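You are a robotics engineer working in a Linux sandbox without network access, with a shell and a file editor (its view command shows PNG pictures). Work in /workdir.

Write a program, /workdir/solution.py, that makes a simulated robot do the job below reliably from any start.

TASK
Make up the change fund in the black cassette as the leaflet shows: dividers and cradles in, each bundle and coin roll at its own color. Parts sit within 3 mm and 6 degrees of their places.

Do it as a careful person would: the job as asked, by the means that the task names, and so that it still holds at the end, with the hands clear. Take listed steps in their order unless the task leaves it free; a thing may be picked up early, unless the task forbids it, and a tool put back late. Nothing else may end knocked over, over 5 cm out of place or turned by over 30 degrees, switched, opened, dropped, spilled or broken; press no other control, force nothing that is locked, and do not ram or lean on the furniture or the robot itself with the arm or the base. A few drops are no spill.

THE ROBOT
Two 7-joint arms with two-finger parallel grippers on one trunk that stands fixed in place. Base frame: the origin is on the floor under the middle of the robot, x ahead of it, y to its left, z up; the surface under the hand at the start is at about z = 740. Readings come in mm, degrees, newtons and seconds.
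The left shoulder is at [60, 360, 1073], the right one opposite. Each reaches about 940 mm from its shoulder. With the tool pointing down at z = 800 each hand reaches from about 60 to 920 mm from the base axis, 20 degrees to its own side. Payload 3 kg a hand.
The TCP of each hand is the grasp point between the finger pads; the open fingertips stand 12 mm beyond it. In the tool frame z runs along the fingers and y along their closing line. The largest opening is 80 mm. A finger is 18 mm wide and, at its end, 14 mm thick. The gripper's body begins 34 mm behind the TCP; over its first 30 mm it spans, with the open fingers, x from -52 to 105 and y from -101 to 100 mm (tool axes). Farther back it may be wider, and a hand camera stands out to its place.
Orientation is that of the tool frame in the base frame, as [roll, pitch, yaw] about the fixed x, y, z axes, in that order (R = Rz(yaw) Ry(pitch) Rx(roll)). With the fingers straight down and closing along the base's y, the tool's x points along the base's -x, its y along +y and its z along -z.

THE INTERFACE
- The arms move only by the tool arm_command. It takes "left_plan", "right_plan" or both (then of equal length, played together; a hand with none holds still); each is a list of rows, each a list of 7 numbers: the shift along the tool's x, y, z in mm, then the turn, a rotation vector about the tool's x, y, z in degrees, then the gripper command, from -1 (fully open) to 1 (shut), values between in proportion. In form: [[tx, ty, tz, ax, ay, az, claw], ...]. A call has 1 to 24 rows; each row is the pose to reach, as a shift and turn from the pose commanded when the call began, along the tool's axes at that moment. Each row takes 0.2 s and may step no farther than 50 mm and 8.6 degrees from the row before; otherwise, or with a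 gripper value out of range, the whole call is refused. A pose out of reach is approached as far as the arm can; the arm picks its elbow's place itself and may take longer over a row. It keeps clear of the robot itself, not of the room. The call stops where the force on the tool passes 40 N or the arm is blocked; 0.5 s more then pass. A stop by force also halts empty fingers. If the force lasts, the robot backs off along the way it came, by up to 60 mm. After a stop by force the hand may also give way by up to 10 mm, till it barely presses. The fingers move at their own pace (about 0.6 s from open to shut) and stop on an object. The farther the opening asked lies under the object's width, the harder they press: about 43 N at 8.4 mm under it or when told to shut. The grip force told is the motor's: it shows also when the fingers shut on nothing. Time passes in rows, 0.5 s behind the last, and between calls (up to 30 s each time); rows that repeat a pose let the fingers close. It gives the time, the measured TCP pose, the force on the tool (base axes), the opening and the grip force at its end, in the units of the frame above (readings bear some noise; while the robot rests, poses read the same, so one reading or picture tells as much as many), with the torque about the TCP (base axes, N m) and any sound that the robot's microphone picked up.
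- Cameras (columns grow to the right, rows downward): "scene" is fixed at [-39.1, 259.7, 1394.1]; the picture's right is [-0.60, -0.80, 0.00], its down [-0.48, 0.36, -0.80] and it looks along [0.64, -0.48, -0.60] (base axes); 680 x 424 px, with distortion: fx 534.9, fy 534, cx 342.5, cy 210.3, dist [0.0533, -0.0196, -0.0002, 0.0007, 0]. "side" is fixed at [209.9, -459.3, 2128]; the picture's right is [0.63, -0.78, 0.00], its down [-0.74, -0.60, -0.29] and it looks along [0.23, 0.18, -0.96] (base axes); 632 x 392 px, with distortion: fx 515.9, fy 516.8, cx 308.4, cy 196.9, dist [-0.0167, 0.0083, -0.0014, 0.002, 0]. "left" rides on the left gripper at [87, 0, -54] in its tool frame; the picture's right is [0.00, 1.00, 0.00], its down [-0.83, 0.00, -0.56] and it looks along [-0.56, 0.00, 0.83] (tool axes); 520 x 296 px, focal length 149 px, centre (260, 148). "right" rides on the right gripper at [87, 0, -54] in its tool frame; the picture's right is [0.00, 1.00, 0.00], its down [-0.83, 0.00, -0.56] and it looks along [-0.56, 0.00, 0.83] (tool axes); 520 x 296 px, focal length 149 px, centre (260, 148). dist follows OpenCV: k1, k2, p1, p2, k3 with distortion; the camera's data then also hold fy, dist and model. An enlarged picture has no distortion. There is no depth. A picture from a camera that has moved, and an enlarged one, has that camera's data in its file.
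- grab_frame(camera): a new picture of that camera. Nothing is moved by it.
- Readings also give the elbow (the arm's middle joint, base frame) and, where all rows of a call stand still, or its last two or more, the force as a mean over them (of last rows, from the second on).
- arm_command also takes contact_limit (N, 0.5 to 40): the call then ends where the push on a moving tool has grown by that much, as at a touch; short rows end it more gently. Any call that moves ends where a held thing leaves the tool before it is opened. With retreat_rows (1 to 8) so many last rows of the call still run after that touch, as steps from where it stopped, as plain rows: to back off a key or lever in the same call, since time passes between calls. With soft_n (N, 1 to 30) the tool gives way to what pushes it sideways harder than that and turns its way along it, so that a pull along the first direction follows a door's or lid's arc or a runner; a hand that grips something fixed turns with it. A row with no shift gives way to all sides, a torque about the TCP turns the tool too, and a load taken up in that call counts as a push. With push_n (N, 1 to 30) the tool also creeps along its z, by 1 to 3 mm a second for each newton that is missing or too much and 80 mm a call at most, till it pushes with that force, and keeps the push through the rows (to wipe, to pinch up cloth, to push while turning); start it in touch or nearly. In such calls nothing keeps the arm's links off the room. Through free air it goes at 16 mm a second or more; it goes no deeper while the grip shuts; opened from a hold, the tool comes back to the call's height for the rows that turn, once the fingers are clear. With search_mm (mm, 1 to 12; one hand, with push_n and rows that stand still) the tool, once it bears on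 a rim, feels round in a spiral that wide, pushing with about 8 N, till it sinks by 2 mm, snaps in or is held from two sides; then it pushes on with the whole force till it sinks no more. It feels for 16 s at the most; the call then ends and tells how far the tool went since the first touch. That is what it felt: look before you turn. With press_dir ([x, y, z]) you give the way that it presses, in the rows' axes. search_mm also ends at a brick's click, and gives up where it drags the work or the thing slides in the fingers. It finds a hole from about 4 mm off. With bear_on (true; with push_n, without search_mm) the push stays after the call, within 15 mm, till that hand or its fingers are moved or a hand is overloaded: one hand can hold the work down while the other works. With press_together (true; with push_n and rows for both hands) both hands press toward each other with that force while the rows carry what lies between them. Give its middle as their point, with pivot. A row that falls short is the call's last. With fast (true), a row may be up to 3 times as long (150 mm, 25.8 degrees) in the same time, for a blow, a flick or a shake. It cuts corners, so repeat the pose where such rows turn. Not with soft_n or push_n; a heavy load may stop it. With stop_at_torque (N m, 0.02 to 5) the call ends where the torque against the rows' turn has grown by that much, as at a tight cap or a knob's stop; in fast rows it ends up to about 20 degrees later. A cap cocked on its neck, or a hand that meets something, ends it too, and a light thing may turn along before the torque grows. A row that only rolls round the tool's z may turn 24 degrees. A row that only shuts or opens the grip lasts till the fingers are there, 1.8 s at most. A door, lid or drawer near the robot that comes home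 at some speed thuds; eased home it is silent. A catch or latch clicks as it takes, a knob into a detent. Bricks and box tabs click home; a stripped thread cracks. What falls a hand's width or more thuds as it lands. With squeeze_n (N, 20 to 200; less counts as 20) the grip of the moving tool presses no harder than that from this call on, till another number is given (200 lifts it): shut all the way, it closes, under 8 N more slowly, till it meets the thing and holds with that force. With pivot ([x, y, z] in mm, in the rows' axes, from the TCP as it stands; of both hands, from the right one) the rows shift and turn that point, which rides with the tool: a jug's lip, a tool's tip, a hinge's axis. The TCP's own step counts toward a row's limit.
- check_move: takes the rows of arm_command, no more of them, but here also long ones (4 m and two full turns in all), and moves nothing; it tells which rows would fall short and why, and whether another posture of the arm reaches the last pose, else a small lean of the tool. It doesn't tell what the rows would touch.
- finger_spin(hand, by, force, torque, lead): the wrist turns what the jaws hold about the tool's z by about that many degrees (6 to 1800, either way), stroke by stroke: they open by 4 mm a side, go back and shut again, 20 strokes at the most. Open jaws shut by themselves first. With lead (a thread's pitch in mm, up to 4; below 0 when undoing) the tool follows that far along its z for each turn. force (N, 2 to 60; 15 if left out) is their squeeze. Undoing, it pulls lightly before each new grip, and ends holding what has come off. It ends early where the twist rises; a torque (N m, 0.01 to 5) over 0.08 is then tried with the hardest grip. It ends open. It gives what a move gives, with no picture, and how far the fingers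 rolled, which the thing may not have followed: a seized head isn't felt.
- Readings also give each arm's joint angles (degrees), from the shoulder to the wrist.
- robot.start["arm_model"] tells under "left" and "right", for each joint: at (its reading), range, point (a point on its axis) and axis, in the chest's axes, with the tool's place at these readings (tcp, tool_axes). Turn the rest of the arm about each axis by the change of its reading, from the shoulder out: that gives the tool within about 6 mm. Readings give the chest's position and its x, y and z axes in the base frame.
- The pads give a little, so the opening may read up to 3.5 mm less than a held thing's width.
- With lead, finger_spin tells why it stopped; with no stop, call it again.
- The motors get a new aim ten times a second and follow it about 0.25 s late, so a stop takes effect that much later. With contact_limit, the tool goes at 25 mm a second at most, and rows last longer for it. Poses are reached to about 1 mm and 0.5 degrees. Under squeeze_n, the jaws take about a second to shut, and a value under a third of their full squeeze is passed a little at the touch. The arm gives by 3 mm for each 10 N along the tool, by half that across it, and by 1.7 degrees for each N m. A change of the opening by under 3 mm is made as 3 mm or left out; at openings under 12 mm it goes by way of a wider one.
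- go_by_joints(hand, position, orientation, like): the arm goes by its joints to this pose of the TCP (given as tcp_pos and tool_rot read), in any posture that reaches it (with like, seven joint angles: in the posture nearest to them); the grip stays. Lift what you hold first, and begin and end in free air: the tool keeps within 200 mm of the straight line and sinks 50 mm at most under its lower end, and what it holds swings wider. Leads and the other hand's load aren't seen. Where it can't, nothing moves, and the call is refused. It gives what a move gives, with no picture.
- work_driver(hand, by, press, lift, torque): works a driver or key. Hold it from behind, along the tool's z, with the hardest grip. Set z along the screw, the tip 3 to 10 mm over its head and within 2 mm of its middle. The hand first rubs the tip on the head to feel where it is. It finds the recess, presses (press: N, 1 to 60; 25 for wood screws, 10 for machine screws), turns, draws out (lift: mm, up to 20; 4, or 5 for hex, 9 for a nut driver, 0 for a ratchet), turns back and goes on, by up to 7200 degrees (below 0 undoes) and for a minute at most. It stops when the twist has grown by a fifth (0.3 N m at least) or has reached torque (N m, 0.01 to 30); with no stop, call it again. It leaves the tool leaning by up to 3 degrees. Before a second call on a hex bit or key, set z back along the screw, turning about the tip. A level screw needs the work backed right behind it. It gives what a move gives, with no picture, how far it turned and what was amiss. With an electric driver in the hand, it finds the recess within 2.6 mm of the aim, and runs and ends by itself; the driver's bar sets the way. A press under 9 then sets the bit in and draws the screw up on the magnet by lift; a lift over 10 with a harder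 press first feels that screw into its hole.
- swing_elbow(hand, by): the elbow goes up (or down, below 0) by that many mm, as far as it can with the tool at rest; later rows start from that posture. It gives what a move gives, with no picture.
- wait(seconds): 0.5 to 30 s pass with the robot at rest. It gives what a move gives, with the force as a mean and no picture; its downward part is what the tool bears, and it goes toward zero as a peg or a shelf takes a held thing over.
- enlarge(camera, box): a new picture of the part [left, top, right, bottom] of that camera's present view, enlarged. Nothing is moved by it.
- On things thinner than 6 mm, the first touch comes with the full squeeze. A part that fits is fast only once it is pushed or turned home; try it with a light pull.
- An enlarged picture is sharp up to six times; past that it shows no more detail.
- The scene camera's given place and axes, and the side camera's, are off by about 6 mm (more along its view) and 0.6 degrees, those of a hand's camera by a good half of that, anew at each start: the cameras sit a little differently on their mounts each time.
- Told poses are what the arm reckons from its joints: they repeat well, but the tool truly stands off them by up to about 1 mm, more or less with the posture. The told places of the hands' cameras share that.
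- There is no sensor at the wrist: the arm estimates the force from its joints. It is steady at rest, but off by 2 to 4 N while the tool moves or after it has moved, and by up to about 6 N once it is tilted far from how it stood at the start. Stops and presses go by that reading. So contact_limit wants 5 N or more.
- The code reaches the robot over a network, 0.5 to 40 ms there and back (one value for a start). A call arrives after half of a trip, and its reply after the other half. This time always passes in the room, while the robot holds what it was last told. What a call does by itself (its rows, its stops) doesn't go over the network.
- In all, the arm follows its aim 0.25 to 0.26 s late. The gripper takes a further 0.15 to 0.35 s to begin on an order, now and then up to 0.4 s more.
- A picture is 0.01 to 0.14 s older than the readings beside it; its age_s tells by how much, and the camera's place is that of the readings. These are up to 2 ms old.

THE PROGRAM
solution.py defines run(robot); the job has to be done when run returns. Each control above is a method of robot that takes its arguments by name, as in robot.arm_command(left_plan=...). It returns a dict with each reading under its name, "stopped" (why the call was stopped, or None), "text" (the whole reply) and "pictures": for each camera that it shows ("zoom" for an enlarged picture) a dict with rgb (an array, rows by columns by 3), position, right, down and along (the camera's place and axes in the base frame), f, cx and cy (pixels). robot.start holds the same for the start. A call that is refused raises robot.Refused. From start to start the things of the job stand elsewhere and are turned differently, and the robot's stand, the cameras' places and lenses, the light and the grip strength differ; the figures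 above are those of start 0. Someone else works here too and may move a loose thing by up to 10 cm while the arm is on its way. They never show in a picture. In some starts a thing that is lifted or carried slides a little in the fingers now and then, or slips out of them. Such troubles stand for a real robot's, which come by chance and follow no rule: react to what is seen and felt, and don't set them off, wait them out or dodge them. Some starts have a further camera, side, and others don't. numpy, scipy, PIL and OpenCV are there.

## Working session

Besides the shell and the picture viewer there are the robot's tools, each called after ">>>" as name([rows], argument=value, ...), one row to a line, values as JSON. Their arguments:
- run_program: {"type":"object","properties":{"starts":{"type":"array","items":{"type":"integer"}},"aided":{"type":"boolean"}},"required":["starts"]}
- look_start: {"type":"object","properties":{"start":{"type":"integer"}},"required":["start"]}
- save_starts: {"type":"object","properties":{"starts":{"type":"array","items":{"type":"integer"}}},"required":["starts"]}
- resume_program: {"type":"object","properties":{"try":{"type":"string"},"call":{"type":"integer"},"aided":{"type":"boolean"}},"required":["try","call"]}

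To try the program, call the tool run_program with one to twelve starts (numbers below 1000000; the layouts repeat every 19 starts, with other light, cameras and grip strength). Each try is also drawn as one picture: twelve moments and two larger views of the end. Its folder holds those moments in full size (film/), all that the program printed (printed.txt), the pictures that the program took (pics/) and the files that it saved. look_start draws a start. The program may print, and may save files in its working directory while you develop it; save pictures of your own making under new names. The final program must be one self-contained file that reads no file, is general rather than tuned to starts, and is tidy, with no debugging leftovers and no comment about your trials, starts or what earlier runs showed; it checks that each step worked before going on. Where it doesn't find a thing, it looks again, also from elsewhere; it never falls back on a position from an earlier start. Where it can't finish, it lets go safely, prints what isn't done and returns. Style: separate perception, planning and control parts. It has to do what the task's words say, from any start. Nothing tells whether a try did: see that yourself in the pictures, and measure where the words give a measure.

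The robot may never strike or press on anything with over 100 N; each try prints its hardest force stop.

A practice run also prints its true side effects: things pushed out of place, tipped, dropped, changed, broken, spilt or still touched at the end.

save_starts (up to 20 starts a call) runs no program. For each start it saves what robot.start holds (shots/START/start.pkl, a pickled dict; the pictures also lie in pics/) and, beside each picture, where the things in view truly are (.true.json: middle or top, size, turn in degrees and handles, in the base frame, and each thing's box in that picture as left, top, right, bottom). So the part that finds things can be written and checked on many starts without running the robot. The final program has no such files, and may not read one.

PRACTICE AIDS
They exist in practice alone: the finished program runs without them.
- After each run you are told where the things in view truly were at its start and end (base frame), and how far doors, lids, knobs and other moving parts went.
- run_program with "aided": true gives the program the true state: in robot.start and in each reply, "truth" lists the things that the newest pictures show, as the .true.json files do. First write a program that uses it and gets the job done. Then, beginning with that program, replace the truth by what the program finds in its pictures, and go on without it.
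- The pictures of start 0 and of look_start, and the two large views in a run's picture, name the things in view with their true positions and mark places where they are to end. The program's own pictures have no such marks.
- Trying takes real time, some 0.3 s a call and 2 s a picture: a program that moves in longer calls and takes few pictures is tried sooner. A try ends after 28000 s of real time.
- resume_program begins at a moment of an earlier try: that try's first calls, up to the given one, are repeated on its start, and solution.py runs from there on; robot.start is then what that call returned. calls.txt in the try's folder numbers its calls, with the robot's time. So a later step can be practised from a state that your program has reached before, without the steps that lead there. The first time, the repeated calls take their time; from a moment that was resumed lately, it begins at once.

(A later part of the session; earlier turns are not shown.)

```bash
cd /workdir && cat src/4_*.py
```

```text
# ======================================================================================
# Planning
# ======================================================================================

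POINTING_DOWN = pose(turn=180 * Y)
MAX_OPENING = 80.0
TRAVEL_ROOM = 22.0
STRAY = 100.0      # how far a loose part may have been moved since it was seen
AMPLE = 4.0        # more room than this around the fingers is no better
BRUSH = 1.0        # by how much they may lack room, if there is no better way
MAX_TILT = 36.0    # of a hand that takes something up
DETOUR = 8.0       # what speaks against setting a part down on its way, counted like mm of room that are lacking
HANDOVER_GAP, WITHDRAWAL = 20.0, 110.0
MEETING_POINT = np.array([480.0, 0.0, TABLE_Z + 190])


# ---- Reach ---------------------------------------------------------------------------

class Kinematics:
    """The chain of an arm's joints, as the robot tells it."""
    READY = np.array([0.0, 10.0, 0.0, 120.0, 0.0, 50.0, 0.0])
    PLACING = [0, 1, 3, 4, 5]  # the joints that place the tool's axis while the elbow stays up
    MARGIN, LEAST_BEND = 10.0, 48.0

    def __init__(self, model, chest):
        self.axes, self.points = np.array(model["axis"]) @ chest[:3, :3].T, transform(chest, model["point"])
        self.angles = np.array(model["at"])
        self.tool = chest @ pose_from_axes(model["tcp"], np.array(model["tool_axes"]).T)
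        self.low, self.high = np.array(model["range"]).T + [[self.MARGIN], [-self.MARGIN]]
        self.low[3] = self.LEAST_BEND
        self.shoulder = self.points[0]
        self.wrist_sense = np.sign(self.axes[6] @ self.tool[:3, 2])

    def forward(self, joints):
        """The tool's pose at these angles, with each joint's axis and a point on it."""
        motion, axes, points = np.eye(4), [], []
        for axis, point, angle in zip(self.axes, self.points, joints - self.angles):
            axes.append(motion[:3, :3] @ axis)
            points.append(transform(motion, point))
            motion = motion @ pose(point, axis * angle) @ pose(-point)
        return motion @ self.tool, np.array(axes), np.array(points)

    def posture(self, hand):
        """The angles that come nearest to the pose, and whether they reach it well within their ranges."""
        joints, marks = self.READY.copy(), np.array([0 * Z, -200 * Z])
        for _ in range(25):
            tool, axes, points = self.forward(joints)
            reached = transform(tool, marks)
            miss = (transform(hand, marks) - reached).ravel()
            if np.abs(miss).max() < 1:
                break
            slopes = np.radians(np.cross(axes[:, None], reached - points[:, None])).reshape(7, 6)[self.PLACING]
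            step = np.linalg.solve(slopes @ slopes.T + 0.03 * np.eye(5), slopes @ miss)
            joints[self.PLACING] += step * min(1.0, 30 / np.abs(step).max())
            joints = np.clip(joints, self.low, self.high)
        middle = (self.low[6] + self.high[6]) / 2
        joints[6] = middle + wrapped(self.wrist_sense * heading(tool[:3, :3].T @ hand[:3, 0]) - middle)
        return joints, np.abs(miss).max() < 1 and self.low[6] < joints[6] < self.high[6]

    def strain(self, *hands):
        """How far the wrist is twisted in these poses; inf if one of them is out of reach."""
        postures = (self.posture(hand) for hand in hands)
        return max(abs(joints[6]) + max(abs(joints[4]) - 80, 0) + 3 * max(25 - joints[5], 0) if reached else np.inf
                   for joints, reached in postures)

    def reaches(self, *hands):
        return self.strain(*hands) < np.inf


def hand_pose(position, yaw=0.0, lean=0.0):
    """The fingers down, the camera on the robot's side at yaw 0; a lean points the fingers ahead."""
    return pose(position, Z * yaw) @ pose(turn=-lean * Y) @ POINTING_DOWN


def backed_off(hand, distance):
    return hand @ pose(-Z * distance)


def tilt(hand):
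    return np.degrees(np.arccos(np.clip(-hand[2, 2], -1, 1)))


def is_alike(hand, other):
    """Whether the fingers come to nearly the same place in these two poses."""
    return np.linalg.norm((hand - other)[:3, 3] * (1, 1, 3)) < 10 and abs(hand[:3, 1] @ other[:3, 1]) > 0.99


def camera_station(arm, eye, yaw=0.0, lean=0.0):
    """The pose of the hand that brings its camera to this place, or as near as the arm reaches."""
    hand = hand_pose((0, 0, 0), yaw, lean)
    hand = shifted(hand, np.asarray(eye) - transform(hand, arm.mount[:3, 3]))
    inward = (arm.kinematics.shoulder + 450 * X - hand[:3, 3]) * (1, 1, 0)
    steps = [shifted(hand, inward * share) for share in np.linspace(0, 1, 30)]
    return next((step for step in steps if arm.kinematics.reaches(step)), steps[-1])


def sweep(arm, start, end, step, turn_step):
    """Poses on the straight line to end, easing in and out, spinning the way round that the wrist can."""
    swing = rotation_vector(aligning(start[:3, 2], end[:3, 2])[:3, :3])
    shift = end[:3, 3] - start[:3, 3]
    spin = offset(nudged(start, np.append(shift, swing)), end)[5]
    wrist = (arm.kinematics.posture(end)[0] - arm.kinematics.posture(start)[0])[6] * arm.kinematics.wrist_sense
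    spin += 360 * round((wrist - spin) / 360)
    rows = np.ceil(1.3 * max(np.linalg.norm(shift) / step, (np.linalg.norm(swing) + abs(spin)) / turn_step, 0.1))
    shares = np.arange(1, rows + 1) / rows
    shares -= 0.3 * np.sin(2 * np.pi * shares) / (2 * np.pi)
    return [nudged(start, np.append(shift, swing) * share) @ pose(turn=Z * spin * share) for share in shares]


# ---- Travel --------------------------------------------------------------------------

class Airspace:
    """Where an arm, with what it holds, may travel."""

    def __init__(self, scene, arm, opening=None):
        self.arm = arm
        self.things = scene.things(without=arm.load)
        self.loose = [part for part in scene.loose_parts() if part is not arm.load]
        self.bulk = hand_points(max(arm.opening, arm.asked_opening) if opening is None else opening)
        if arm.load is not None:
            self.bulk = np.vstack([self.bulk, transform(inverse(arm.grip), arm.load.shape.surface)])

    def is_free(self, hand):
        points = transform(hand, self.bulk)
        for part in self.loose:
            near = np.linalg.norm(points[:, :2] - part.position[:2], axis=1) < part.shape.size[0] / 2 + STRAY
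            if (points[near, 2] < part.corners[:, 2].max() + TRAVEL_ROOM).any():
                return False
        return clearance(points, self.things) >= TRAVEL_ROOM

    def over(self, hand):
        """The lowest free pose at or over this one."""
        heights = (raised(hand, height) for height in range(0, 250, 5))
        return next((higher for higher in heights if self.is_free(higher)), raised(hand, 250))

    def route(self, goal):
        """Corners of the way to the goal: up, across as low as is free, and down."""
        ends = self.over(self.arm.aim), self.over(goal)
        lowest = min(end[2, 3] for end in ends)
        for level in np.arange(lowest, max(lowest + 1, TABLE_Z + 380), 10):
            first, second = (at_height(end, max(level, end[2, 3])) for end in ends)
            if all(self.is_free(hand) for hand in sweep(self.arm, first, second, 25, 12)):
                break
        return [first, second, goal]


# ---- Grasps --------------------------------------------------------------------------

@dataclass
class Handling:
    """How a kind of part is taken and put in."""
    side: str          # the arm that is asked first
    depth: float       # how far the fingertips reach below its top, if it is that thick
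    offsets: dict      # where along it the fingers may take it, with what speaks against each place
    entry: float       # how deep it sinks into its seat
    play: float        # how far off it may be as it enters


LONG_OFFSETS = {0: 0, 20: 2, 45: 5, 64: 8}  # a long part that is held off its middle sags
HANDLING = {"divider": Handling("left", 13.0, LONG_OFFSETS, 34.0, 0.6),
            "bundle": Handling("left", 16.0, LONG_OFFSETS, 44.0, 1.0),
            "cradle": Handling("right", 14.0, {27: 0, 35: 1}, 10.0, 0.8),
            "roll": Handling("right", 25.0, {0: 0, 4: 0.5, 22: 7}, 11.5, 0.7)}

# The turns that bring each side of a part up; there are two ways to close the fingers on an end.
SIDES_UP = [pose(turn=X * angle) for angle in (0, 90, -90, 180)]
SIDES_UP += [pose(turn=Z * spin) @ pose(turn=Y * angle) for spin in (0, 90) for angle in (90, -90)]


@dataclass(eq=False)
class Grasp:
    grip: np.ndarray     # the hand's pose in the part once it holds it
    taking: np.ndarray   # the same before the fingers shut, which may right a leaning part
    width: float         # between the shut fingers
    span: float          # that the open fingers must clear
    depth: float
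    cost: float


@cache
def grasps_of(shape):
    """All ways to take a part, each with what speaks against it."""
    handling, grasps = HANDLING[shape.kind], []
    for side in SIDES_UP[:1] if shape.kind == "roll" else SIDES_UP:
        length, width, height = np.abs(side[:3, :3]) @ shape.size
        offsets = {sense * x: cost for x, cost in handling.offsets.items() for sense in (1, -1) if x < length / 2 - 9}
        offsets = offsets or {0: 0}
        if side is not SIDES_UP[0]:  # an end is best, as it leaves the other hand room to take over
            offsets = {x: 0.03 * (max(offsets) - abs(x)) for x in offsets}
        skews = (0,) if shape.kind == "roll" else (0, 10, -10) if width > height else (0, 10, -10, 20, -20, 30, -30)
        for x, lean, skew, spared in itertools.product(offsets, np.arange(-28, 29, 7), skews, (0, 4)):
            sine, cosine = abs(np.sin(np.radians(skew))), np.cos(np.radians(skew))
            span = width * cosine + 2 * height * sine
            depth = min(handling.depth, height - 2) - spared
            tips = height * cosine - width / 2 * sine - depth
            level = tips + FINGERTIP * np.cos(np.radians(lean)) + 9 * abs(np.sin(np.radians(lean)))
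            cost = 0.1 * abs(lean) + offsets[x] + 0.2 * abs(skew) + 0.6 * spared
            for yaw in (0, 180) if span < MAX_OPENING - 5 else ():
                hand = pose(turn=Z * yaw) @ hand_pose((x, 0, level), 0, lean)
                grip, taking = (inverse(side) @ pose(-Z * height / 2, X * turn) @ hand for turn in (0, skew))
                grasps.append(Grasp(grip, taking, width, span, height - tips, cost))
    return grasps


def is_from_above(grip):
    """Whether the hand holds the part by its sides from its top, as it must to put it in."""
    return abs(grip[1, 1]) > 0.9 and grip[2, 2] < -0.7


def is_plain(grasp):
    return is_from_above(grasp.grip) and grasp.span == grasp.width and grasp.cost < 3


def best_opening(hand, span, things):
    """The opening that leaves the fingers most room on both sides, and that room."""
    gaps = [gap for gap in (8, 6, 4.5, 3, 2, 1.5) if span + 2 * gap <= MAX_OPENING]
    rooms = [min(gap, clearance(transform(hand, finger_points(span + 2 * gap)), things) + 0.5) for gap in gaps]
    best = np.argmax(np.array(rooms) + 0.01 * np.array(gaps))
    return span + 2 * gaps[best], rooms[best]


def cheapest(options, costs):
    """The option that costs least, or None if all cost inf; costs(option) is drawn on only as far as needed."""
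    queue = [(0.0, i, option, costs(option)) for i, option in enumerate(options)]
    while queue:
        total, i, option, items = heapq.heappop(queue)
        cost = next(items, None)
        if cost is None:
            return option
        if cost < np.inf:
            heapq.heappush(queue, (total + cost, i, option, items))
    return None


def tightness(room):
    return max(AMPLE - room, 0) ** 2 / AMPLE if room >= -BRUSH else np.inf


def body_room(hand, things):
    return clearance(transform(hand, HAND_BODY_POINTS), things) / 3


def plan_put(scene, arm, part, grip, last_turn=None):
    """How awkward it is for the arm to put the part in with this grip, and which way round; inf and None if it can't."""
    things, options = scene.things(without=part), [(np.inf, None)]
    for turn in (0, 180):
        hand = scene.place_of(part, turn) @ grip
        room = min(clearance(transform(hand, finger_points(part.shape.size[1])), things) + 0.5, body_room(hand, things))
        strain = arm.kinematics.strain(hand, raised(hand, 90))
        options.append((tightness(room) + 0.02 * strain + 3 * (last_turn not in (None, turn)), turn))
    return min(options, key=lambda option: option[0])


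@dataclass
class Pick:
    arm: object
    grasp: Grasp
    opening: float


def plan_pick(scene, arms, part, frame):
    """The best way for one of the arms to take the part from this pose and get it on; None if there is none."""
    things = scene.things(without=part)

    @cache
    def opening_for(grasp):
        return best_opening(frame @ grasp.taking, grasp.span, things)

    @cache
    def detour_for(arm):
        plain = filter(is_plain, grasps_of(part.shape))
        return DETOUR * all(plan_put(scene, arm, part, grasp.grip)[1] is None for grasp in plain)

    def costs(option):
        grasp, (arm, other) = option
        hand, direct = frame @ grasp.taking, is_from_above(grasp.grip)
        yield grasp.cost + 3 * (arm.side != HANDLING[part.shape.kind].side)
        yield 5 * sum(is_alike(hand, miss) for miss in scene.misses)
        if not direct:
            camera_away = arm.sign * grasp.grip[:3, 0] @ np.cross(Z, grasp.grip[:3, 2]) > 0  # as the hands will meet
            yield 8 + 4 * camera_away + detour_for(other)
        yield tightness(opening_for(grasp)[1])
        yield 0.02 * arm.kinematics.strain(hand, raised(hand, 70))
        yield tightness(body_room(hand, things))
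        if direct:
            yield min(plan_put(scene, arm, part, grasp.grip)[0], 2 * DETOUR)
        elif plan_handover(scene, arm, other, part, grasp.grip) is None:
            yield np.inf

    def suits(grasp):
        """A skewed grasp is only for righting a part that leans; it would jam one that stands in a slot."""
        limit = MAX_TILT if grasp.span == grasp.width else min(tilt(frame @ grasp.grip) - 5, MAX_TILT)
        return tilt(frame @ grasp.taking) < limit

    best = cheapest(itertools.product(filter(suits, grasps_of(part.shape)), (arms, arms[::-1])), costs)
    return best and Pick(best[1][0], best[0], opening_for(best[0])[0])


# ---- Turning a part by way of the other hand -----------------------------------------

@dataclass
class Handover:
    frame: np.ndarray   # of the part as the hands meet
    grasp: Grasp        # of the hand that takes over


def hands_apart(shape, giving, taking):
    """The distance between two hands that have these grips on a part, their fingers a little open."""
    first, second = (np.abs(grip[:3, 1]) @ shape.size + HANDOVER_GAP for grip in (giving, taking))
    points = transform(inverse(giving) @ taking, hand_points(round(second))[::2])
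    return box_distance(points, np.vstack([HAND_BODY, finger_boxes(first)])).min()


def meeting(giver, taker, giving, taking):
    """A pose of the part that both hands reach from their own sides, as upright as may be; or None."""
    facing = aligning(giving[:3, 2] - taking[:3, 2], Y * taker.sign)
    steepest = angle_between(giving[:3, 2], taking[:3, 2]) / 2 + 20

    def costs(frame):
        hands = {giver: frame @ giving, taker: frame @ taking}
        leaning = max(tilt(hand) for hand in hands.values())
        yield leaning if leaning < steepest else np.inf
        for arm, hand in hands.items():
            yield 0 if transform(hand, HAND_BODY_POINTS)[:, 2].min() > TABLE_Z + 100 else np.inf
            yield 0.1 * arm.kinematics.strain(hand, backed_off(hand, WITHDRAWAL))

    return cheapest((pose(MEETING_POINT, Z * swing) @ pose(turn=X * roll) @ pose(turn=Y * spin) @ facing
                     for swing, roll, spin in grid((0, 25, -25), (0, 15, -15), range(0, 360, 30))), costs)


def plan_handover(scene, giver, taker, part, grip):
    """Where the other hand can take the part over from above; None if it cannot."""
    @cache
    def frame_for(grasp):
        return meeting(giver, taker, grip, grasp.grip)

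    def costs(grasp):
        yield grasp.cost
        yield 0 if hands_apart(part.shape, grip, grasp.grip) > 10 else np.inf
        yield min(plan_put(scene, taker, part, grasp.grip)[0], DETOUR)
        yield np.inf if frame_for(grasp) is None else 0.01 * taker.kinematics.strain(frame_for(grasp) @ grasp.grip)

    best = cheapest(filter(is_plain, grasps_of(part.shape)), costs)
    return best and Handover(frame_for(best), best)


# ---- Setting down and pushing --------------------------------------------------------

def plan_set_down(scene, arm, part):
    """A pose of the hand that stands its load on a free spot of the table before the robot; or None."""
    things = scene.things(without=part)
    bulk = np.vstack([hand_points(MAX_OPENING), transform(inverse(arm.grip), part.shape.surface)])
    held = hand_pose((0, 0, 0)) @ inverse(arm.grip)
    up = max((sense * held[:3, axis] for axis in range(3) for sense in (1, -1)), key=lambda axis: axis[2])
    resting = aligning(up, Z) @ hand_pose((0, 0, 0))
    height = TABLE_Z - transform(resting @ inverse(arm.grip), part.shape.corners)[:, 2].min()
    spots = grid(range(430, 700, 30), range(-480, 481, 30))
    spots = spots[np.argsort(np.linalg.norm(spots - (MEETING_POINT[0], 0.5 * scene.cassette.position[1]), axis=1))]
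    for (x, y), yaw in itertools.product(spots, (0, -60 * arm.sign)):
        hand = pose((x, y, height), Z * yaw) @ resting
        if distance_to(transform(hand, bulk), things, 25) >= 25 and arm.kinematics.reaches(hand, raised(hand, 90)):
            return hand
    return None


@dataclass
class Push:
    arm: object
    start: np.ndarray
    end: np.ndarray


def plan_push(scene, arms, part):
    """A push with shut fingers that gets the part away from what hems it in; None if there is no room for one."""
    things, points, pushes = scene.things(without=part), transform(part.frame, part.shape.surface), []
    ahead = heading(part.frame[:3, 0])
    for angle, distance in grid((ahead, ahead + 180, ahead + 90, ahead - 90), (32, 50)):
        way = pose(turn=Z * angle)[:3, 0]
        beside = np.abs((points - part.position) @ np.cross(Z, way)) < 9
        rear = points[beside][(points[beside] @ way).argmin()]
        contact = part.position + way * ((rear - part.position) @ way)
        face = points[beside & (np.abs((points - rear) @ way) < 9)]
        contact[2] = max(face[:, 2].min() + 2.5, face[:, 2].max() - 14) + FINGERTIP
        moved = shifted(part.frame, way * distance)
        jam = clearance(points, things) - clearance(points + way * distance, things)
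        for arm, yaw in itertools.product(arms, (0, 180, 90, -90)):
            start = hand_pose(contact - way * (15 if yaw % 180 == 0 else 21), angle + yaw)
            end = shifted(start, way * (distance + 6))
            path = (transform(between(start, end, share), hand_points(0)) for share in np.linspace(0, 1, 6))
            if min(clearance(bulk, things) for bulk in path) > 0.5 and arm.kinematics.reaches(start, end):
                frees = plan_pick(scene, arms, part, moved) is not None
                pushes.append((10 * frees - max(jam, 0) - 0.02 * distance, Push(arm, start, end)))
                break
    return max(pushes, key=lambda entry: entry[0], default=(0, None))[1]
```

```bash
cd /workdir && cat src/5_*.py src/6_*.py
```

```text
# ======================================================================================
# Control
# ======================================================================================

MAX_ROWS = 24
PAD_GIVE = 4.5


class Setback(Exception):
    """A step did not work; the part has to be tried afresh."""


class Missing(Setback):
    """The part cannot be had at all."""


class Arm:
    """One arm with its gripper and camera."""

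    def __init__(self, robot, side):
        self.robot, self.side = robot, side
        self.camera = Camera()
        self.sign = 1 if side == "left" else -1
        chest = pose_from_axes(robot.start["chest position"], np.array(robot.start["chest axes"]).T)
        self.kinematics = Kinematics(robot.start["arm_model"][side], chest)
        self.load, self.grip, self.grip_width = None, None, 0.0
        self.read(robot.start)
        self.aim = self.tool
        self.asked_opening = self.opening
        self.lens = robot.start["pictures"][side]
        self.mount = inverse(self.tool) @ self.view_of(self.lens).told

    def read(self, reply):
        turn = Rotation.from_euler("xyz", reply[f"{self.side}_tool_rot"], degrees=True)
        self.tool = pose(reply[f"{self.side}_tcp_pos"], turn.as_rotvec(degrees=True))
        self.opening = reply[f"{self.side}_opening"]
        self.force = np.array(reply[f"{self.side}_wrist_force"])
        log.reply(reply)  #dbg

    def check_load(self):
        if self.load is not None and self.opening < self.grip_width - 3:
            part, self.load = self.load, None
            part.frame = self.tool @ inverse(self.grip)
            log("DROP", part, part.position)  #dbg
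            raise Setback("it slipped out of the fingers")

    # ---- Moving ----

    def follow(self, poses, **options):
        """Goes through the poses, one to a row; gives the reason if the arm was stopped."""
        claw = float(np.clip(1 - 2 * self.asked_opening / MAX_OPENING, -1, 1))
        for first in range(0, len(poses), MAX_ROWS):
            batch = poses[first:first + MAX_ROWS]
            rows = [[*map(float, offset(self.aim, target)), claw] for target in batch]
            reply = self.robot.arm_command(**{f"{self.side}_plan": rows}, **options)
            self.read(reply)
            miss = offset(batch[-1], self.tool)
            astray = max(np.linalg.norm(miss[:3]), 2 * np.linalg.norm(miss[3:]))
            stopped = reply["stopped"] or ("it fell short" if astray > 15 else None)
            drift = 0.0 if options else 0.2 if astray < 4 else 1.0  # in touch, the arm gives; in the open, it does not
            self.aim = self.tool if stopped else between(batch[-1], self.tool, drift)
            if astray > 4 and not stopped: log("    astray", miss, "F", self.force)  #dbg
            if stopped: log("    stop:", stopped[:150], "miss", miss, "F", self.force, "op", self.opening)  #dbg
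            self.check_load()
            if stopped:
                return stopped
        return None

    def move(self, *corners, step=45.0, **options):
        """Goes straight from corner to corner, by at most step mm a row."""
        poses = [self.aim]
        for corner in corners:
            if np.abs(offset(poses[-1], corner)).max() > 0.02:
                poses += sweep(self, poses[-1], corner, step, 8.3)
        return self.follow(poses[1:], **options)

    def settle(self, target, lever, tolerance):
        """Corrects the pose till points a lever's length along the tool's x lie within the tolerance."""
        for _ in range(6):
            miss = departure(self.tool, target)
            ends = transform(self.tool, [X * lever, -X * lever]) - transform(target, [X * lever, -X * lever])
            log("    settle", miss, np.abs(ends[:, :2]).max().round(2))  #dbg
            if np.abs(ends[:, :2]).max() < tolerance and np.abs(miss[3:]).max() < 0.7:
                break
            self.follow([nudged(self.aim, -0.5 * miss)])
        self.aim = shifted(target, Z * miss[2])

    def advance(self, target, force, step):
        """Goes gently to the target or till it meets the force; tells how far short of it the hand has stopped."""
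        way = target[:3, 3] - self.aim[:3, 3]
        count = max(1, int(np.ceil(np.linalg.norm(way) / step)))
        self.follow([shifted(self.aim, way * (i + 1) / count) for i in range(count)], contact_limit=force)
        return (target - self.tool)[:3, 3] @ unit(way)

    def rest(self):
        self.read(self.robot.wait(seconds=0.5))
        self.check_load()

    # ---- Gripping ----

    def set_opening(self, opening):
        self.asked_opening = opening
        self.follow([self.aim])
        log("    opening", opening, self.opening, self.force)  #dbg

    def take(self, part, frame, width):
        """Shuts the fingers, which should hold the part in this pose; tells whether they have met it."""
        self.set_opening(0.0)
        if not width - PAD_GIVE < self.opening < width + 2:
            return False
        self.load, self.grip, self.grip_width = part, squared(inverse(frame) @ self.tool), self.opening
        return True

    def let_go(self, opening):
        self.load.frame, self.load = self.tool @ inverse(self.grip), None
        self.follow([self.tool])
        self.set_opening(opening)

    # ---- Looking ----

    def view_of(self, picture):
        log.pictures += 1  #dbg
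        return View(picture, self.camera, self.tool, self.opening)

    def look(self, points=None, margin=0.0):
        """A picture, enlarged to these points and so many mm around them if any are given."""
        self.rest()
        if points is None:
            reply = self.robot.grab_frame(camera=self.side)
            log.reply(reply)  #dbg
            return self.view_of(reply["pictures"][self.side])
        size = np.array(self.lens["rgb"].shape[1::-1], float)
        placed = transform(inverse(self.tool @ self.mount @ self.camera.mount_error), points)
        pixels = [self.lens["cx"], self.lens["cy"]] + self.lens["f"] * placed[:, :2] / np.maximum(placed[:, 2:], 1)
        border = 6 + self.lens["f"] * margin / np.maximum(placed[:, 2:], 1)
        low, high = np.clip((pixels - border).min(0), 0, size), np.clip((pixels + border).max(0), 0, size)
        half = size / 2 * np.clip(((high - low) / size).max(), 0.2, 1)
        middle = np.clip((low + high) / 2, half, size - half)
        window = [float(edge) for edge in (*(middle - half), *(middle + half))]
        reply = self.robot.enlarge(camera=self.side, box=window)
        log.reply(reply)  #dbg
        return self.view_of(reply["pictures"]["zoom"])


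# ======================================================================================
# The job
# ======================================================================================

# Where the left hand's camera goes, with the hand's yaw and lean; the right hand's are mirrored.
FIRST_STATIONS = (((480, 0, 1080), -20, -8), ((480, 260, 1080), 0, -8), ((450, 520, 1080), 10, -8))
# The same, counted from the cassette.
CALIBRATION_STATIONS = (((-140, 20, 250), 0, 8), ((-70, 140, 200), -55, 0),
                        ((-40, 20, 230), -15, -22), ((-120, -30, 190), 20, 0))
SURVEY_STATIONS = (((-110, 290, 330), 0, -10), ((-20, 240, 260), -15, -5), ((-200, 430, 300), 10, -12),
                   ((-250, 120, 280), -10, -15), ((60, 440, 280), 0, -5), ((-100, 20, 300), -20, -10))
ATTEMPTS = 10


class Job:
    def __init__(self, robot):
        self.scene = Scene()
        self.arms = {side: Arm(robot, side) for side in ("left", "right")}

    # ---- Getting about ----

    def rise(self, arm):
        if arm.move(Airspace(self.scene, arm).over(arm.aim), step=20):
            raise Setback(f"the {arm.side} arm was stopped as it rose")

    def travel(self, arm, goal, opening=None):
        self.rise(arm)
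        arm.asked_opening = arm.asked_opening if opening is None else opening
        if arm.move(*Airspace(self.scene, arm).route(goal)):
            raise Setback(f"the {arm.side} arm was stopped on its way")

    def hover(self, arm, hand, opening=None):
        self.travel(arm, Airspace(self.scene, arm, opening).over(hand), opening)

    def park(self, arm):
        rest = hand_pose((430, 540 * arm.sign, TABLE_Z + 260))
        if np.linalg.norm(offset(arm.tool, rest)) > 5:
            self.travel(arm, rest)

    def other(self, arm):
        return next(other for other in self.arms.values() if other is not arm)

    def call_up(self, side):
        """The arm of this side, with the other one out of its way."""
        self.park(self.other(self.arms[side]))
        return self.arms[side]

    def look(self, arm, eye, yaw, lean, points=None):
        self.hover(arm, camera_station(arm, eye, yaw, lean), MAX_OPENING)
        view = arm.look(points)
        if arm.camera.table_color is None:
            arm.camera.table_color = measure_table_color(view)
        return view

    def look_from(self, arm, station, origin=np.zeros(3), points=None):
        (x, y, z), yaw, lean = station
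        return self.look(arm, origin + (x, y * arm.sign, z), yaw * arm.sign, lean, points)

    def look_around(self, middle, areas=None):
        """Views of a place from three sides, enlarged to each of these sets of points or to its surroundings."""
        arm = self.call_up("left" if middle[1] > -40 else "right")
        spot, ahead = np.append(middle[:2], TABLE_Z + 30), heading(middle - arm.kinematics.shoulder)
        areas = areas or [spot + grid((-110, 110), (-110, 110), (0,))]
        eyes = {yaw: transform(pose(spot, Z * yaw), (-95, 0, 195)) for yaw in ahead + np.array([-65, 0, 65])}
        return [self.look(arm, eye, yaw, -8, area) for yaw, eye in eyes.items() for area in areas]

    # ---- Getting to know the table ----

    def find_cassette(self):
        """Tells which arm has found it."""
        for station, side in itertools.product(FIRST_STATIONS, self.arms):
            frame = self.scene.locate_cassette(self.look_from(self.call_up(side), station), on_table)
            if frame is not None:
                self.scene.move_cassette(frame)
                return side
        raise Setback("the cassette was not found")

    def calibrate(self, arm):
        """Learns on the cassette how the arm's camera sits, and reads the cassette's colors."""
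        scene, cassette, views, seen_at = self.scene, self.scene.cassette, [], []
        for station in 2 * CALIBRATION_STATIONS:
            view = self.look_from(arm, station, cassette.position, cassette.corners if views else None)
            frame = scene.locate_cassette(view, within(cassette.position, 40 if views else 140))
            if frame is not None:
                views.append(view)
                seen_at.append(frame)
                scene.move_cassette(level(frame))
            if len(views) == len(CALIBRATION_STATIONS):
                break
        if len(views) < 2:
            raise Setback(f"the {arm.side} hand's camera did not make out the cassette")
        scene.move_cassette(calibrate(views, cassette.shape, seen_at))
        log("calibrated", departure(scene.cassette.frame, np.eye(4)), offset(np.eye(4), arm.camera.mount_error))  #dbg
        if not scene.parts:
            scene.read_plan(views)
        if scene.leaflet.frame is None:
            scene.find_leaflet(views[:1])

    def survey(self, arm, parts, enough):
        """Looks from one station after another till all these parts are found this well."""
        scene, quality = self.scene, dict.fromkeys(parts, 0.0)
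        for station in SURVEY_STATIONS:
            unsure = [part for part in parts if quality[part] < enough]
            if not unsure:
                break
            view = self.look_from(arm, station, scene.cassette.position)
            for part in sorted(unsure, key=lambda part: -part.shape.size[2]):
                fit = scene.search(part, view)
                if is_found(fit) and fit.quality > quality[part]:
                    part.frame, quality[part] = fit.frame, fit.quality
                    if part.lost_at is None:
                        scene.infer_rack()

    def get_to_know(self):
        first = self.find_cassette()
        for side in sorted(self.arms, key=lambda side: side != first):
            arm = self.call_up(side)
            self.calibrate(arm)
            self.survey(arm, [part for part in self.scene.parts if HANDLING[part.shape.kind].side == side], FOUND)
        if not self.scene.parts:
            raise Setback("the colors of the cassette could not be read")

    def examine(self, part):
        """Checks a find, if there is one, from close by; a divider is looked at end by end."""
        if part.frame is not None:
            areas = [part.corners]
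            if part.shape.kind == "divider":
                areas = [(part.corners + 2 * transform(part.frame, X * x)) / 3 for x in (-75, 75)]
            self.scene.examine(part, self.look_around(part.position, areas))

    def locate(self, part):
        """Looks for a part where it was last, then over the whole table, then closely all around."""
        usual = self.arms[HANDLING[part.shape.kind].side]
        last = self.scene.cassette.position + 250 * usual.sign * Y if part.lost_at is None else part.lost_at

        def look_at(spot):
            self.scene.review(self.look_around(spot), spot, part)

        def look_over_table(arm):
            self.survey(self.call_up(arm.side), [part], SURE)

        spots = np.array([transform(pose(last, Z * angle), 220 * X) for angle in range(0, 360, 60)])
        searches = [(look_at, last), (look_over_table, usual), (look_over_table, self.other(usual))]
        for search, where in searches + [(look_at, spot) for spot in spots[on_table(spots)]]:
            search(where)
            self.examine(part)
            if part.frame is not None:
                return
        raise Missing("it was not found")

    # ---- Taking up ----

    def close_in(self, arm, part, grasp):
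        """Slides the open fingers over the part and shuts them."""
        target, opening = part.frame @ grasp.taking, arm.asked_opening
        standoff = backed_off(target, 1.15 * grasp.depth + 4)
        stopped = arm.move(standoff)
        if not stopped:
            arm.settle(standoff, 10, 0.9)
        if stopped or arm.advance(target, 8, 4) > 3.5 or not arm.take(part, target @ inverse(grasp.grip), grasp.width):
            self.scene.misses.append(target)
            arm.set_opening(opening)
            arm.move(backed_off(arm.aim, 50))
            raise Setback("the fingers missed it")

    def lift_off(self, arm, opening):
        """Raises the load gently, and puts it back if it is caught in something."""
        start = arm.aim
        if arm.advance(raised(start, 20), 9, 5) > 5:
            self.scene.misses.append(start)
            arm.advance(start, 15, 5)
            arm.let_go(opening)
            raise Setback("it is caught")

    def pick(self, part):
        """Takes the part after a last look from close by; gives the arm that holds it, or None if it is hemmed in."""
        for _ in range(4):
            pick = plan_pick(self.scene, list(self.arms.values()), part, part.frame)
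            if pick is None:
                return None
            log(" pick", pick.arm.side, pick.grasp.grip[:3, 3], pick.grasp.grip[:3, 2], "cost", pick.grasp.cost, "opening", pick.opening)  #dbg
            arm, expected = self.call_up(pick.arm.side), part.frame
            above = backed_off(expected @ pick.grasp.taking, pick.grasp.depth)
            central = shifted(above, (part.position - (expected @ pick.grasp.taking)[:3, 3]) * (1, 1, 0))
            aside = np.linalg.norm(central - above) > 40 and arm.kinematics.reaches(raised(central, 50))
            self.hover(arm, central if aside else above, pick.opening)
            if not self.scene.track(part, [arm.look(part.corners, 15)]):
                break
            if separation(part.shape, part.frame, expected) < 6:
                if aside:
                    self.hover(arm, above)
                self.close_in(arm, part, pick.grasp)
                self.lift_off(arm, pick.opening)
                return arm
        raise Setback("it is not where it was seen")

    def push_free(self, part):
        push = plan_push(self.scene, list(self.arms.values()), part)
        if push is None:
            raise Missing("there is no room to take it")
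        log(" push", push.start[:3, 3], push.end[:3, 3])  #dbg
        arm = self.call_up(push.arm.side)
        self.hover(arm, push.start, 0.0)
        if arm.advance(push.start, 8, 5) < 4:
            arm.advance(push.end, 15, 4)
            arm.move(between(arm.aim, push.start, 0.15))

    def look_at_load(self, arm):
        view = arm.look(transform(arm.aim @ inverse(arm.grip), arm.load.shape.corners), 8)
        grip = self.scene.track_in_hand(arm.load, view, arm.grip)
        arm.grip = arm.grip if grip is None else grip
        arm.load.frame = arm.tool @ inverse(arm.grip)

    def hand_over(self, giver):
        """Passes a part that is held by the wrong faces to the other hand, which takes it from above."""
        part, taker = giver.load, self.other(giver)
        self.rise(giver)
        self.look_at_load(giver)
        plan = plan_handover(self.scene, giver, taker, part, giver.grip)
        if plan is None:
            raise Setback("the other hand cannot take it over")
        log(" handover", departure(plan.frame, np.eye(4)), plan.grasp.grip[:3, 3], plan.grasp.grip[:3, 2])  #dbg
        self.travel(giver, plan.frame @ giver.grip)
        self.look_at_load(giver)
        self.travel(taker, backed_off(part.frame @ plan.grasp.grip, WITHDRAWAL), plan.grasp.width + HANDOVER_GAP)
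        giver.rest()
        self.close_in(taker, part, plan.grasp)
        giver.let_go(min(giver.grip_width + HANDOVER_GAP, MAX_OPENING))
        giver.move(backed_off(giver.aim, WITHDRAWAL))
        return self.call_up(taker.side)

    # ---- Putting down ----

    def put(self, arm):
        """Lowers the load into its place till it meets the bottom, and lets go."""
        scene, part, turn = self.scene, arm.load, None
        handling, width = HANDLING[part.shape.kind], part.shape.size[1]
        for along in (0, 0, 0, 1.5, -1.5, 3, -3):  # later tries feel for the seat a little to either end
            turn = plan_put(scene, arm, part, arm.grip, turn)[1]
            if turn is None:
                raise Setback("it cannot be put in as it is held")
            self.hover(arm, scene.place_of(part, turn) @ arm.grip)
            scene.track_cassette([arm.look()])
            self.look_at_load(arm)
            if plan_put(scene, arm, part, arm.grip, turn)[1] != turn:
                continue
            target = scene.place_of(part, turn) @ pose(X * along) @ arm.grip
            approach = raised(target, handling.entry + 3)
            if arm.move(at_height(target, arm.aim[2, 3]), approach, step=20):
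                continue
            arm.settle(approach, part.shape.size[0] / 2, handling.play)
            short = arm.advance(raised(target, -3), 10, 2.5) - 3
            log("  sunk", departure(arm.tool, target))  #dbg
            if short < 1 + 0.25 * handling.entry:
                arm.let_go(min(best_opening(arm.tool, width, scene.things(without=part))[0], width + 6))
                return
        raise Setback("it did not go in")

    def set_down(self, arm):
        """Stands the load on a free spot of the table, else on what is under it, and lets go."""
        hand = plan_set_down(self.scene, arm, arm.load)
        log(" set down", hand if hand is None else hand[:3, 3])  #dbg
        if hand is not None:
            self.hover(arm, hand)
        arm.advance(at_height(arm.aim, TABLE_Z), 8, 2.5)
        arm.let_go(min(arm.grip_width + 16, MAX_OPENING))

    def free_hands(self):
        for arm in self.arms.values():
            for _ in range(3):
                if arm.load is not None:
                    with contextlib.suppress(Setback):
                        self.set_down(self.call_up(arm.side))

    # ---- One part after another ----

    def inspect(self, arm, part):
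        self.rise(arm)
        self.scene.track_cassette([arm.look()])
        if not (self.scene.track(part, [arm.look(part.corners, 8)]) and self.scene.is_in_place(part, part.frame)):
            raise Setback("it does not seem to sit right")
        log(" result", part, self.scene.misplacement(part, part.frame))  #dbg

    def attempt(self, part):
        """One try at a part; tells whether it now sits in its place."""
        looked_for = part.frame is None
        if looked_for:
            self.locate(part)
        if self.scene.is_in_place(part, part.frame):
            return True
        arm = self.pick(part)
        if arm is None:
            if looked_for:
                self.push_free(part)
            return False
        if not is_from_above(arm.grip):
            arm = self.hand_over(arm)
        self.put(arm)
        self.inspect(arm, part)
        return True

    def install(self, part):
        log("==", part)  #dbg
        for _ in range(ATTEMPTS):
            try:
                part.seated = self.attempt(part)
            except Setback as setback:
                log("SETBACK", setback)  #dbg
                print(f"The {part}: {setback}.")
                self.free_hands()
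                if isinstance(setback, Missing):
                    return
            if part.seated:
                return
            if part.frame is not None:
                part.lose()

    def is_due(self, part):
        """Whether the part is still out and what it rests on or between is in."""
        kind, color = {"roll": ("cradle", part.shape.color), "bundle": ("divider", None)}.get(part.shape.kind, (0, 0))
        needed = [other for other in self.scene.parts if (other.shape.kind, other.shape.color) == (kind, color)]
        return not part.seated and all(other.seated for other in needed)

    def run(self):
        self.get_to_know()
        for _, group in itertools.groupby(self.scene.parts, lambda part: part.shape.kind):
            for part in 2 * list(group):  # one that was hemmed in may be free once the others are in
                if self.is_due(part):
                    self.install(part)
        views = self.look_around(self.scene.cassette.position)
        self.scene.track_cassette(views)
        for part in self.scene.parts:
            if part.seated:
                self.scene.track(part, views, ANYHOW)
                log("FINAL", part, self.scene.misplacement(part, part.frame))  #dbg
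            else:
                print(f"Not done: the {part}.")
        for arm in self.arms.values():
            self.park(arm)


def run(robot):
    try:
        Job(robot).run()
    except Setback as setback:
        print(setback)
```

```bash
cd /workdir && cat dbg.py off.py odd.py lg.sh ed.py
```

```text
import pickle as _pickle
np.set_printoptions(precision=2, suppress=True, linewidth=220, legacy='1.25')
def log(*a):
    line = ' '.join([f"{log.time:6.1f}", *[str(round(float(x), 2) if isinstance(x, (float, np.floating)) else np.array(x) if isinstance(x, tuple) else x) for x in a]])
    if log.recording:
        with open('log.txt', 'a') as f: f.write(line + '\n')
    else: print(line)
log.time = 0
log.pictures = -2
log.recording = True
def euler(fr): return np.r_[fr[:3,3],Rotation.from_matrix(fr[:3,:3]).as_euler('xyz',degrees=True)].round(1)
def show(fit, ref=None):
    return fit and f"q={fit.quality:.2f} s={fit.support:.2f} c={fit.color:.2f} e={fit.evidence:.0f} {euler(fit.frame) if ref is None else departure(fit.frame, ref).round(1)}"
def _describe(t):
    return dict(kind=t.shape.kind, color=t.shape.color, size=t.shape.size, frame=t.frame, place=t.place, seated=t.seated)
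def record(tag, views, scene, part=None, extra=None):
    if not log.recording: return
    with open('cases.pkl', 'ab') as f:
        _pickle.dump(dict(tag=tag, t=log.time, truth=log.truth, extra=extra, views=[dict(picture=v.index, told=v.told, tool=v.tool, opening=v.opening,
                          mount_error=v.camera.mount_error, table=v.camera.table_color) for v in views],
                          part=None if part is None else scene.parts.index(part), parts=[_describe(p) for p in scene.parts],
                          fixed=[_describe(t) for t in (scene.cassette, scene.leaflet, scene.rack)]), f)
log.truth = []
def _reply(reply):
    log.time = reply.get("t", log.time)
    truth = reply.get("truth")
    if truth:
        log.truth = truth if isinstance(truth, list) else truth.get("things", truth)
        if not hasattr(log, "said"): log.said = True; log("TRUTHFORMAT", str(truth)[:300])
log.reply = _reply
NAMES = {"red roll": "penny", "blue roll": "nickel", "green roll": "dime", "orange roll": "quarter", "divider": "bill divider", "blue bundle": "one dollar",
         "red bundle": "five dollar", "yellow bundle": "ten dollar", "purple bundle": "twenty dollar"}
def true(part, fit):
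    """the fit against the truth"""
    if not log.truth or fit is None: return ""
    frame = getattr(fit, "frame", fit)
    key = NAMES.get(str(part), f"{part.shape.color} coin cradle")
    ts = [t for t in log.truth if isinstance(t, dict) and t.get("name", "").startswith(key)]
    if not ts: return "T?"
    t = min(ts, key=lambda t: np.linalg.norm(frame[:3, 3] - t["centre"]))
    return f"ERR {(frame[:3, 3] - t['centre']).round(1)} yaw {wrapped(2 * (heading(frame[:3, 0]) - t.get('yaw', 0))) / 2:.0f} tilt {t.get('tilt')}"
from core import *
import dev, json, time, glob, os, pickle
from mont import mont
np.set_printoptions(precision=2,suppress=True,linewidth=200)
MOUNT=pose_from_axes([86.5,0,-53.5],np.array([[0,1,0],[-.829,0,-.5592],[-.5592,0,.829]]).T)
def view(f,cam,op=80):
    c=dev.load(f); v=View(c,cam,np.eye(4),op); v.tool=v.told@inverse(MOUNT)
    if cam.table_color is None: cam.table_color=measure_table_color(v)
    return v
def overlay(v,items,s=2,things=()):
    im=(255*(np.clip(v.rgb[:,:,::-1],0,255)/255.)**.75); im[~v.open_area]*=.7
    im=cv2.resize(im.astype(np.uint8),None,fx=s,fy=s,interpolation=cv2.INTER_CUBIC)
    for sh,fr in items:
        eye=transform(inverse(fr),v.eye); ok=sh.edges.facing(eye)
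        if sh.kind!='roll': ok&=~blocked(sh.edges.points,eye,sh.boxes,-.6)
        P=transform(fr,sh.edges.points[ok]); P=P[~hidden_by(things,P,v.eye)]
        for u,w in (v.pixels(v.placed(P))+.5)*s:
            if 1<u<im.shape[1]-1 and 1<w<im.shape[0]-1: im[int(w-.5):int(w-.5)+2,int(u-.5):int(u-.5)+2]=(0,255,255) if sh.color not in('yellow','orange') else (255,255,0)
    return im
def fmt(fr): return str(np.r_[fr[:3,3],Rotation.from_matrix(fr[:3,:3]).as_euler('xyz',degrees=True)].round(2))
log.recording=False
_shapes={}
def shape_of(d):
    k=(d['kind'],d['color'],round(d['size'][1]))
    if k not in _shapes:
        _shapes[k]=rack_shape(round(d['size'][1]/38)) if k[0]=='rack' else globals()[k[0]+'_shape'](*([k[1]] if k[1] else []))
    return _shapes[k]
def cases(run):
    pics=[f for f in sorted(glob.glob(f'runs/{run}/pics/*.png'),key=lambda f:int(f.split('/')[-1].split('_')[0])) if '/000_' not in f]
    with open(glob.glob(f'runs/{run}/**/cases.pkl',recursive=True)[0],'rb') as f:
        while True:
            try: c=pickle.load(f)
            except EOFError: return
            for v in c['views']: v['file']=pics[v['picture']-1]
            yield c
def revive(c):
    V=[]
    for d in c['views']:
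        v=View(dev.load(d['file']),Camera(d['table'],d['mount_error']),d['tool'],d['opening']); v.file=d['file']
        assert np.abs(v.told-d['told']).max()<.2,d['file']
        V.append(v)
    sc=Scene(); mk=lambda d:Thing(shape_of(d),d['frame'],d['place'],d['seated'])
    sc.cassette,sc.leaflet,sc.rack=map(mk,c['fixed']); sc.parts=[mk(d) for d in c['parts']]
    return V,sc,(None if c['part'] is None else sc.parts[c['part']])
class FakeRobot:
    start=pickle.load(open('shots/0/start.pkl','rb'))
def arms(): return [Arm(FakeRobot,s) for s in('left','right')]
def hits(v,shape,frame,things=(),s=4,crop=True):
    m=match_edges(v,shape,frame,.6,things); mis,_,_,sc=edge_residuals(m,frame)
    ok=set(m.found[np.abs(mis)<np.maximum(.4*sc,.7)]); im=overlay(v,[],s); im0=im.copy()
    P=(v.pixels(v.placed(transform(frame,shape.edges.points[m.visible])))+.5)*s
    for i,(u,w) in zip(m.visible,P): cv2.circle(im,(int(u),int(w)),1,(0,255,0) if i in ok else (0,0,255),-1)
    if crop and len(P):
        a=np.maximum(P.min(0)-30,0).astype(int); b=(P.max(0)+30).astype(int); im=im[a[1]:b[1],a[0]:b[0]]; im0=im0[a[1]:b[1],a[0]:b[0]]
    return im0,im
# prints the unusual lines of runs' logs
import sys,re,glob,numpy as np
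for run in sorted(sum((glob.glob(f'runs/{a}*') for a in sys.argv[1:]),[])):
    print('#####',run); cur=''; said=False
    for l in open(run+'/log.txt'):
        l=re.sub(r' +',' ',l.strip()).replace('[ ','['); l=re.sub(r'the force on the tool changed by as much.*','contact',l); l=re.sub(r' s=[\d.]+| e=-?\d+','',l)
        w=l.split()
        if len(w)<2: continue
        if w[1]=='==': cur=l; said=False; continue
        q=re.search(r'q=([\d.]+)',l); q=float(q.group(1)) if q else None
        e=re.search(r'ERR \[([^]]*)\]',l); e=np.abs(np.array(e.group(1).split(),float)).max() if e else 0
        nums=lambda i:np.array(re.findall(r'\[([^]]*)\]',l)[i].split(),float)
        k=w[1]; odd=k in('SETBACK','DROP','explored','examined','handover','set','push','astray','way','MOVED')
        if k=='stop:': odd='contact' not in l
        if k=='leaflet': odd=q is None or q<.7
        if k=='cassette': odd=q is not None and (np.abs(nums(0)[:3]).max()>2.5)
        if k=='survey': odd=(q is None or q<.6 or e>4) and cur==''
        if k=='track': odd=q<.62 or e>2.5
        if k=='in': odd=float(w[3])<.55 or e>2.5 or np.abs(nums(0)).max()>3
        if k=='pick': odd=float(w[w.index('cost')+1])>2.5
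        if k=='sunk': odd=abs(nums(0)[2])>2
        if k in('result','FINAL'): odd=nums(0)[0]>2.2 or nums(0)[1]>4
        if odd:
            if not said and cur: print(cur); said=True
            print('  ',l[:150])
#!/bin/bash
# lg.sh run t0 t1 [extra exclude]
grep -v -E "settle|opening [0-9.]+ [0-9.]+ \[|  cassette q|locate cassette${4:+|$4}" runs/$1/log.txt | awk -v a=${2:-0} -v b=${3:-99999} '$1>=a && $1<=b' | sed -e 's/the force on the tool changed by as much.*/contact/' -e 's/stopped in row/row/' -e 's/  */ /g' -e 's/\[ /[/g' | cut -c1-${W:-170}
class Ed:
    def __init__(s,p): s.p=p if '/' in p else [f for f in __import__('glob').glob('src/*.py') if p in f][0]; s.s=open(s.p).read()
    def __call__(s,a,b,n=1):
        assert s.s.count(a)==n,(s.s.count(a),a)
        s.s=s.s.replace(a,b); open(s.p,'w').write(s.s)
    def block(s,start,end,b):
        assert s.s.count(start)==1,(s.s.count(start),start)
        i=s.s.index(start); j=s.s.index(end,i+len(start)) if end else len(s.s)
        s.s=s.s[:i]+b+s.s[j:]; open(s.p,'w').write(s.s)
```

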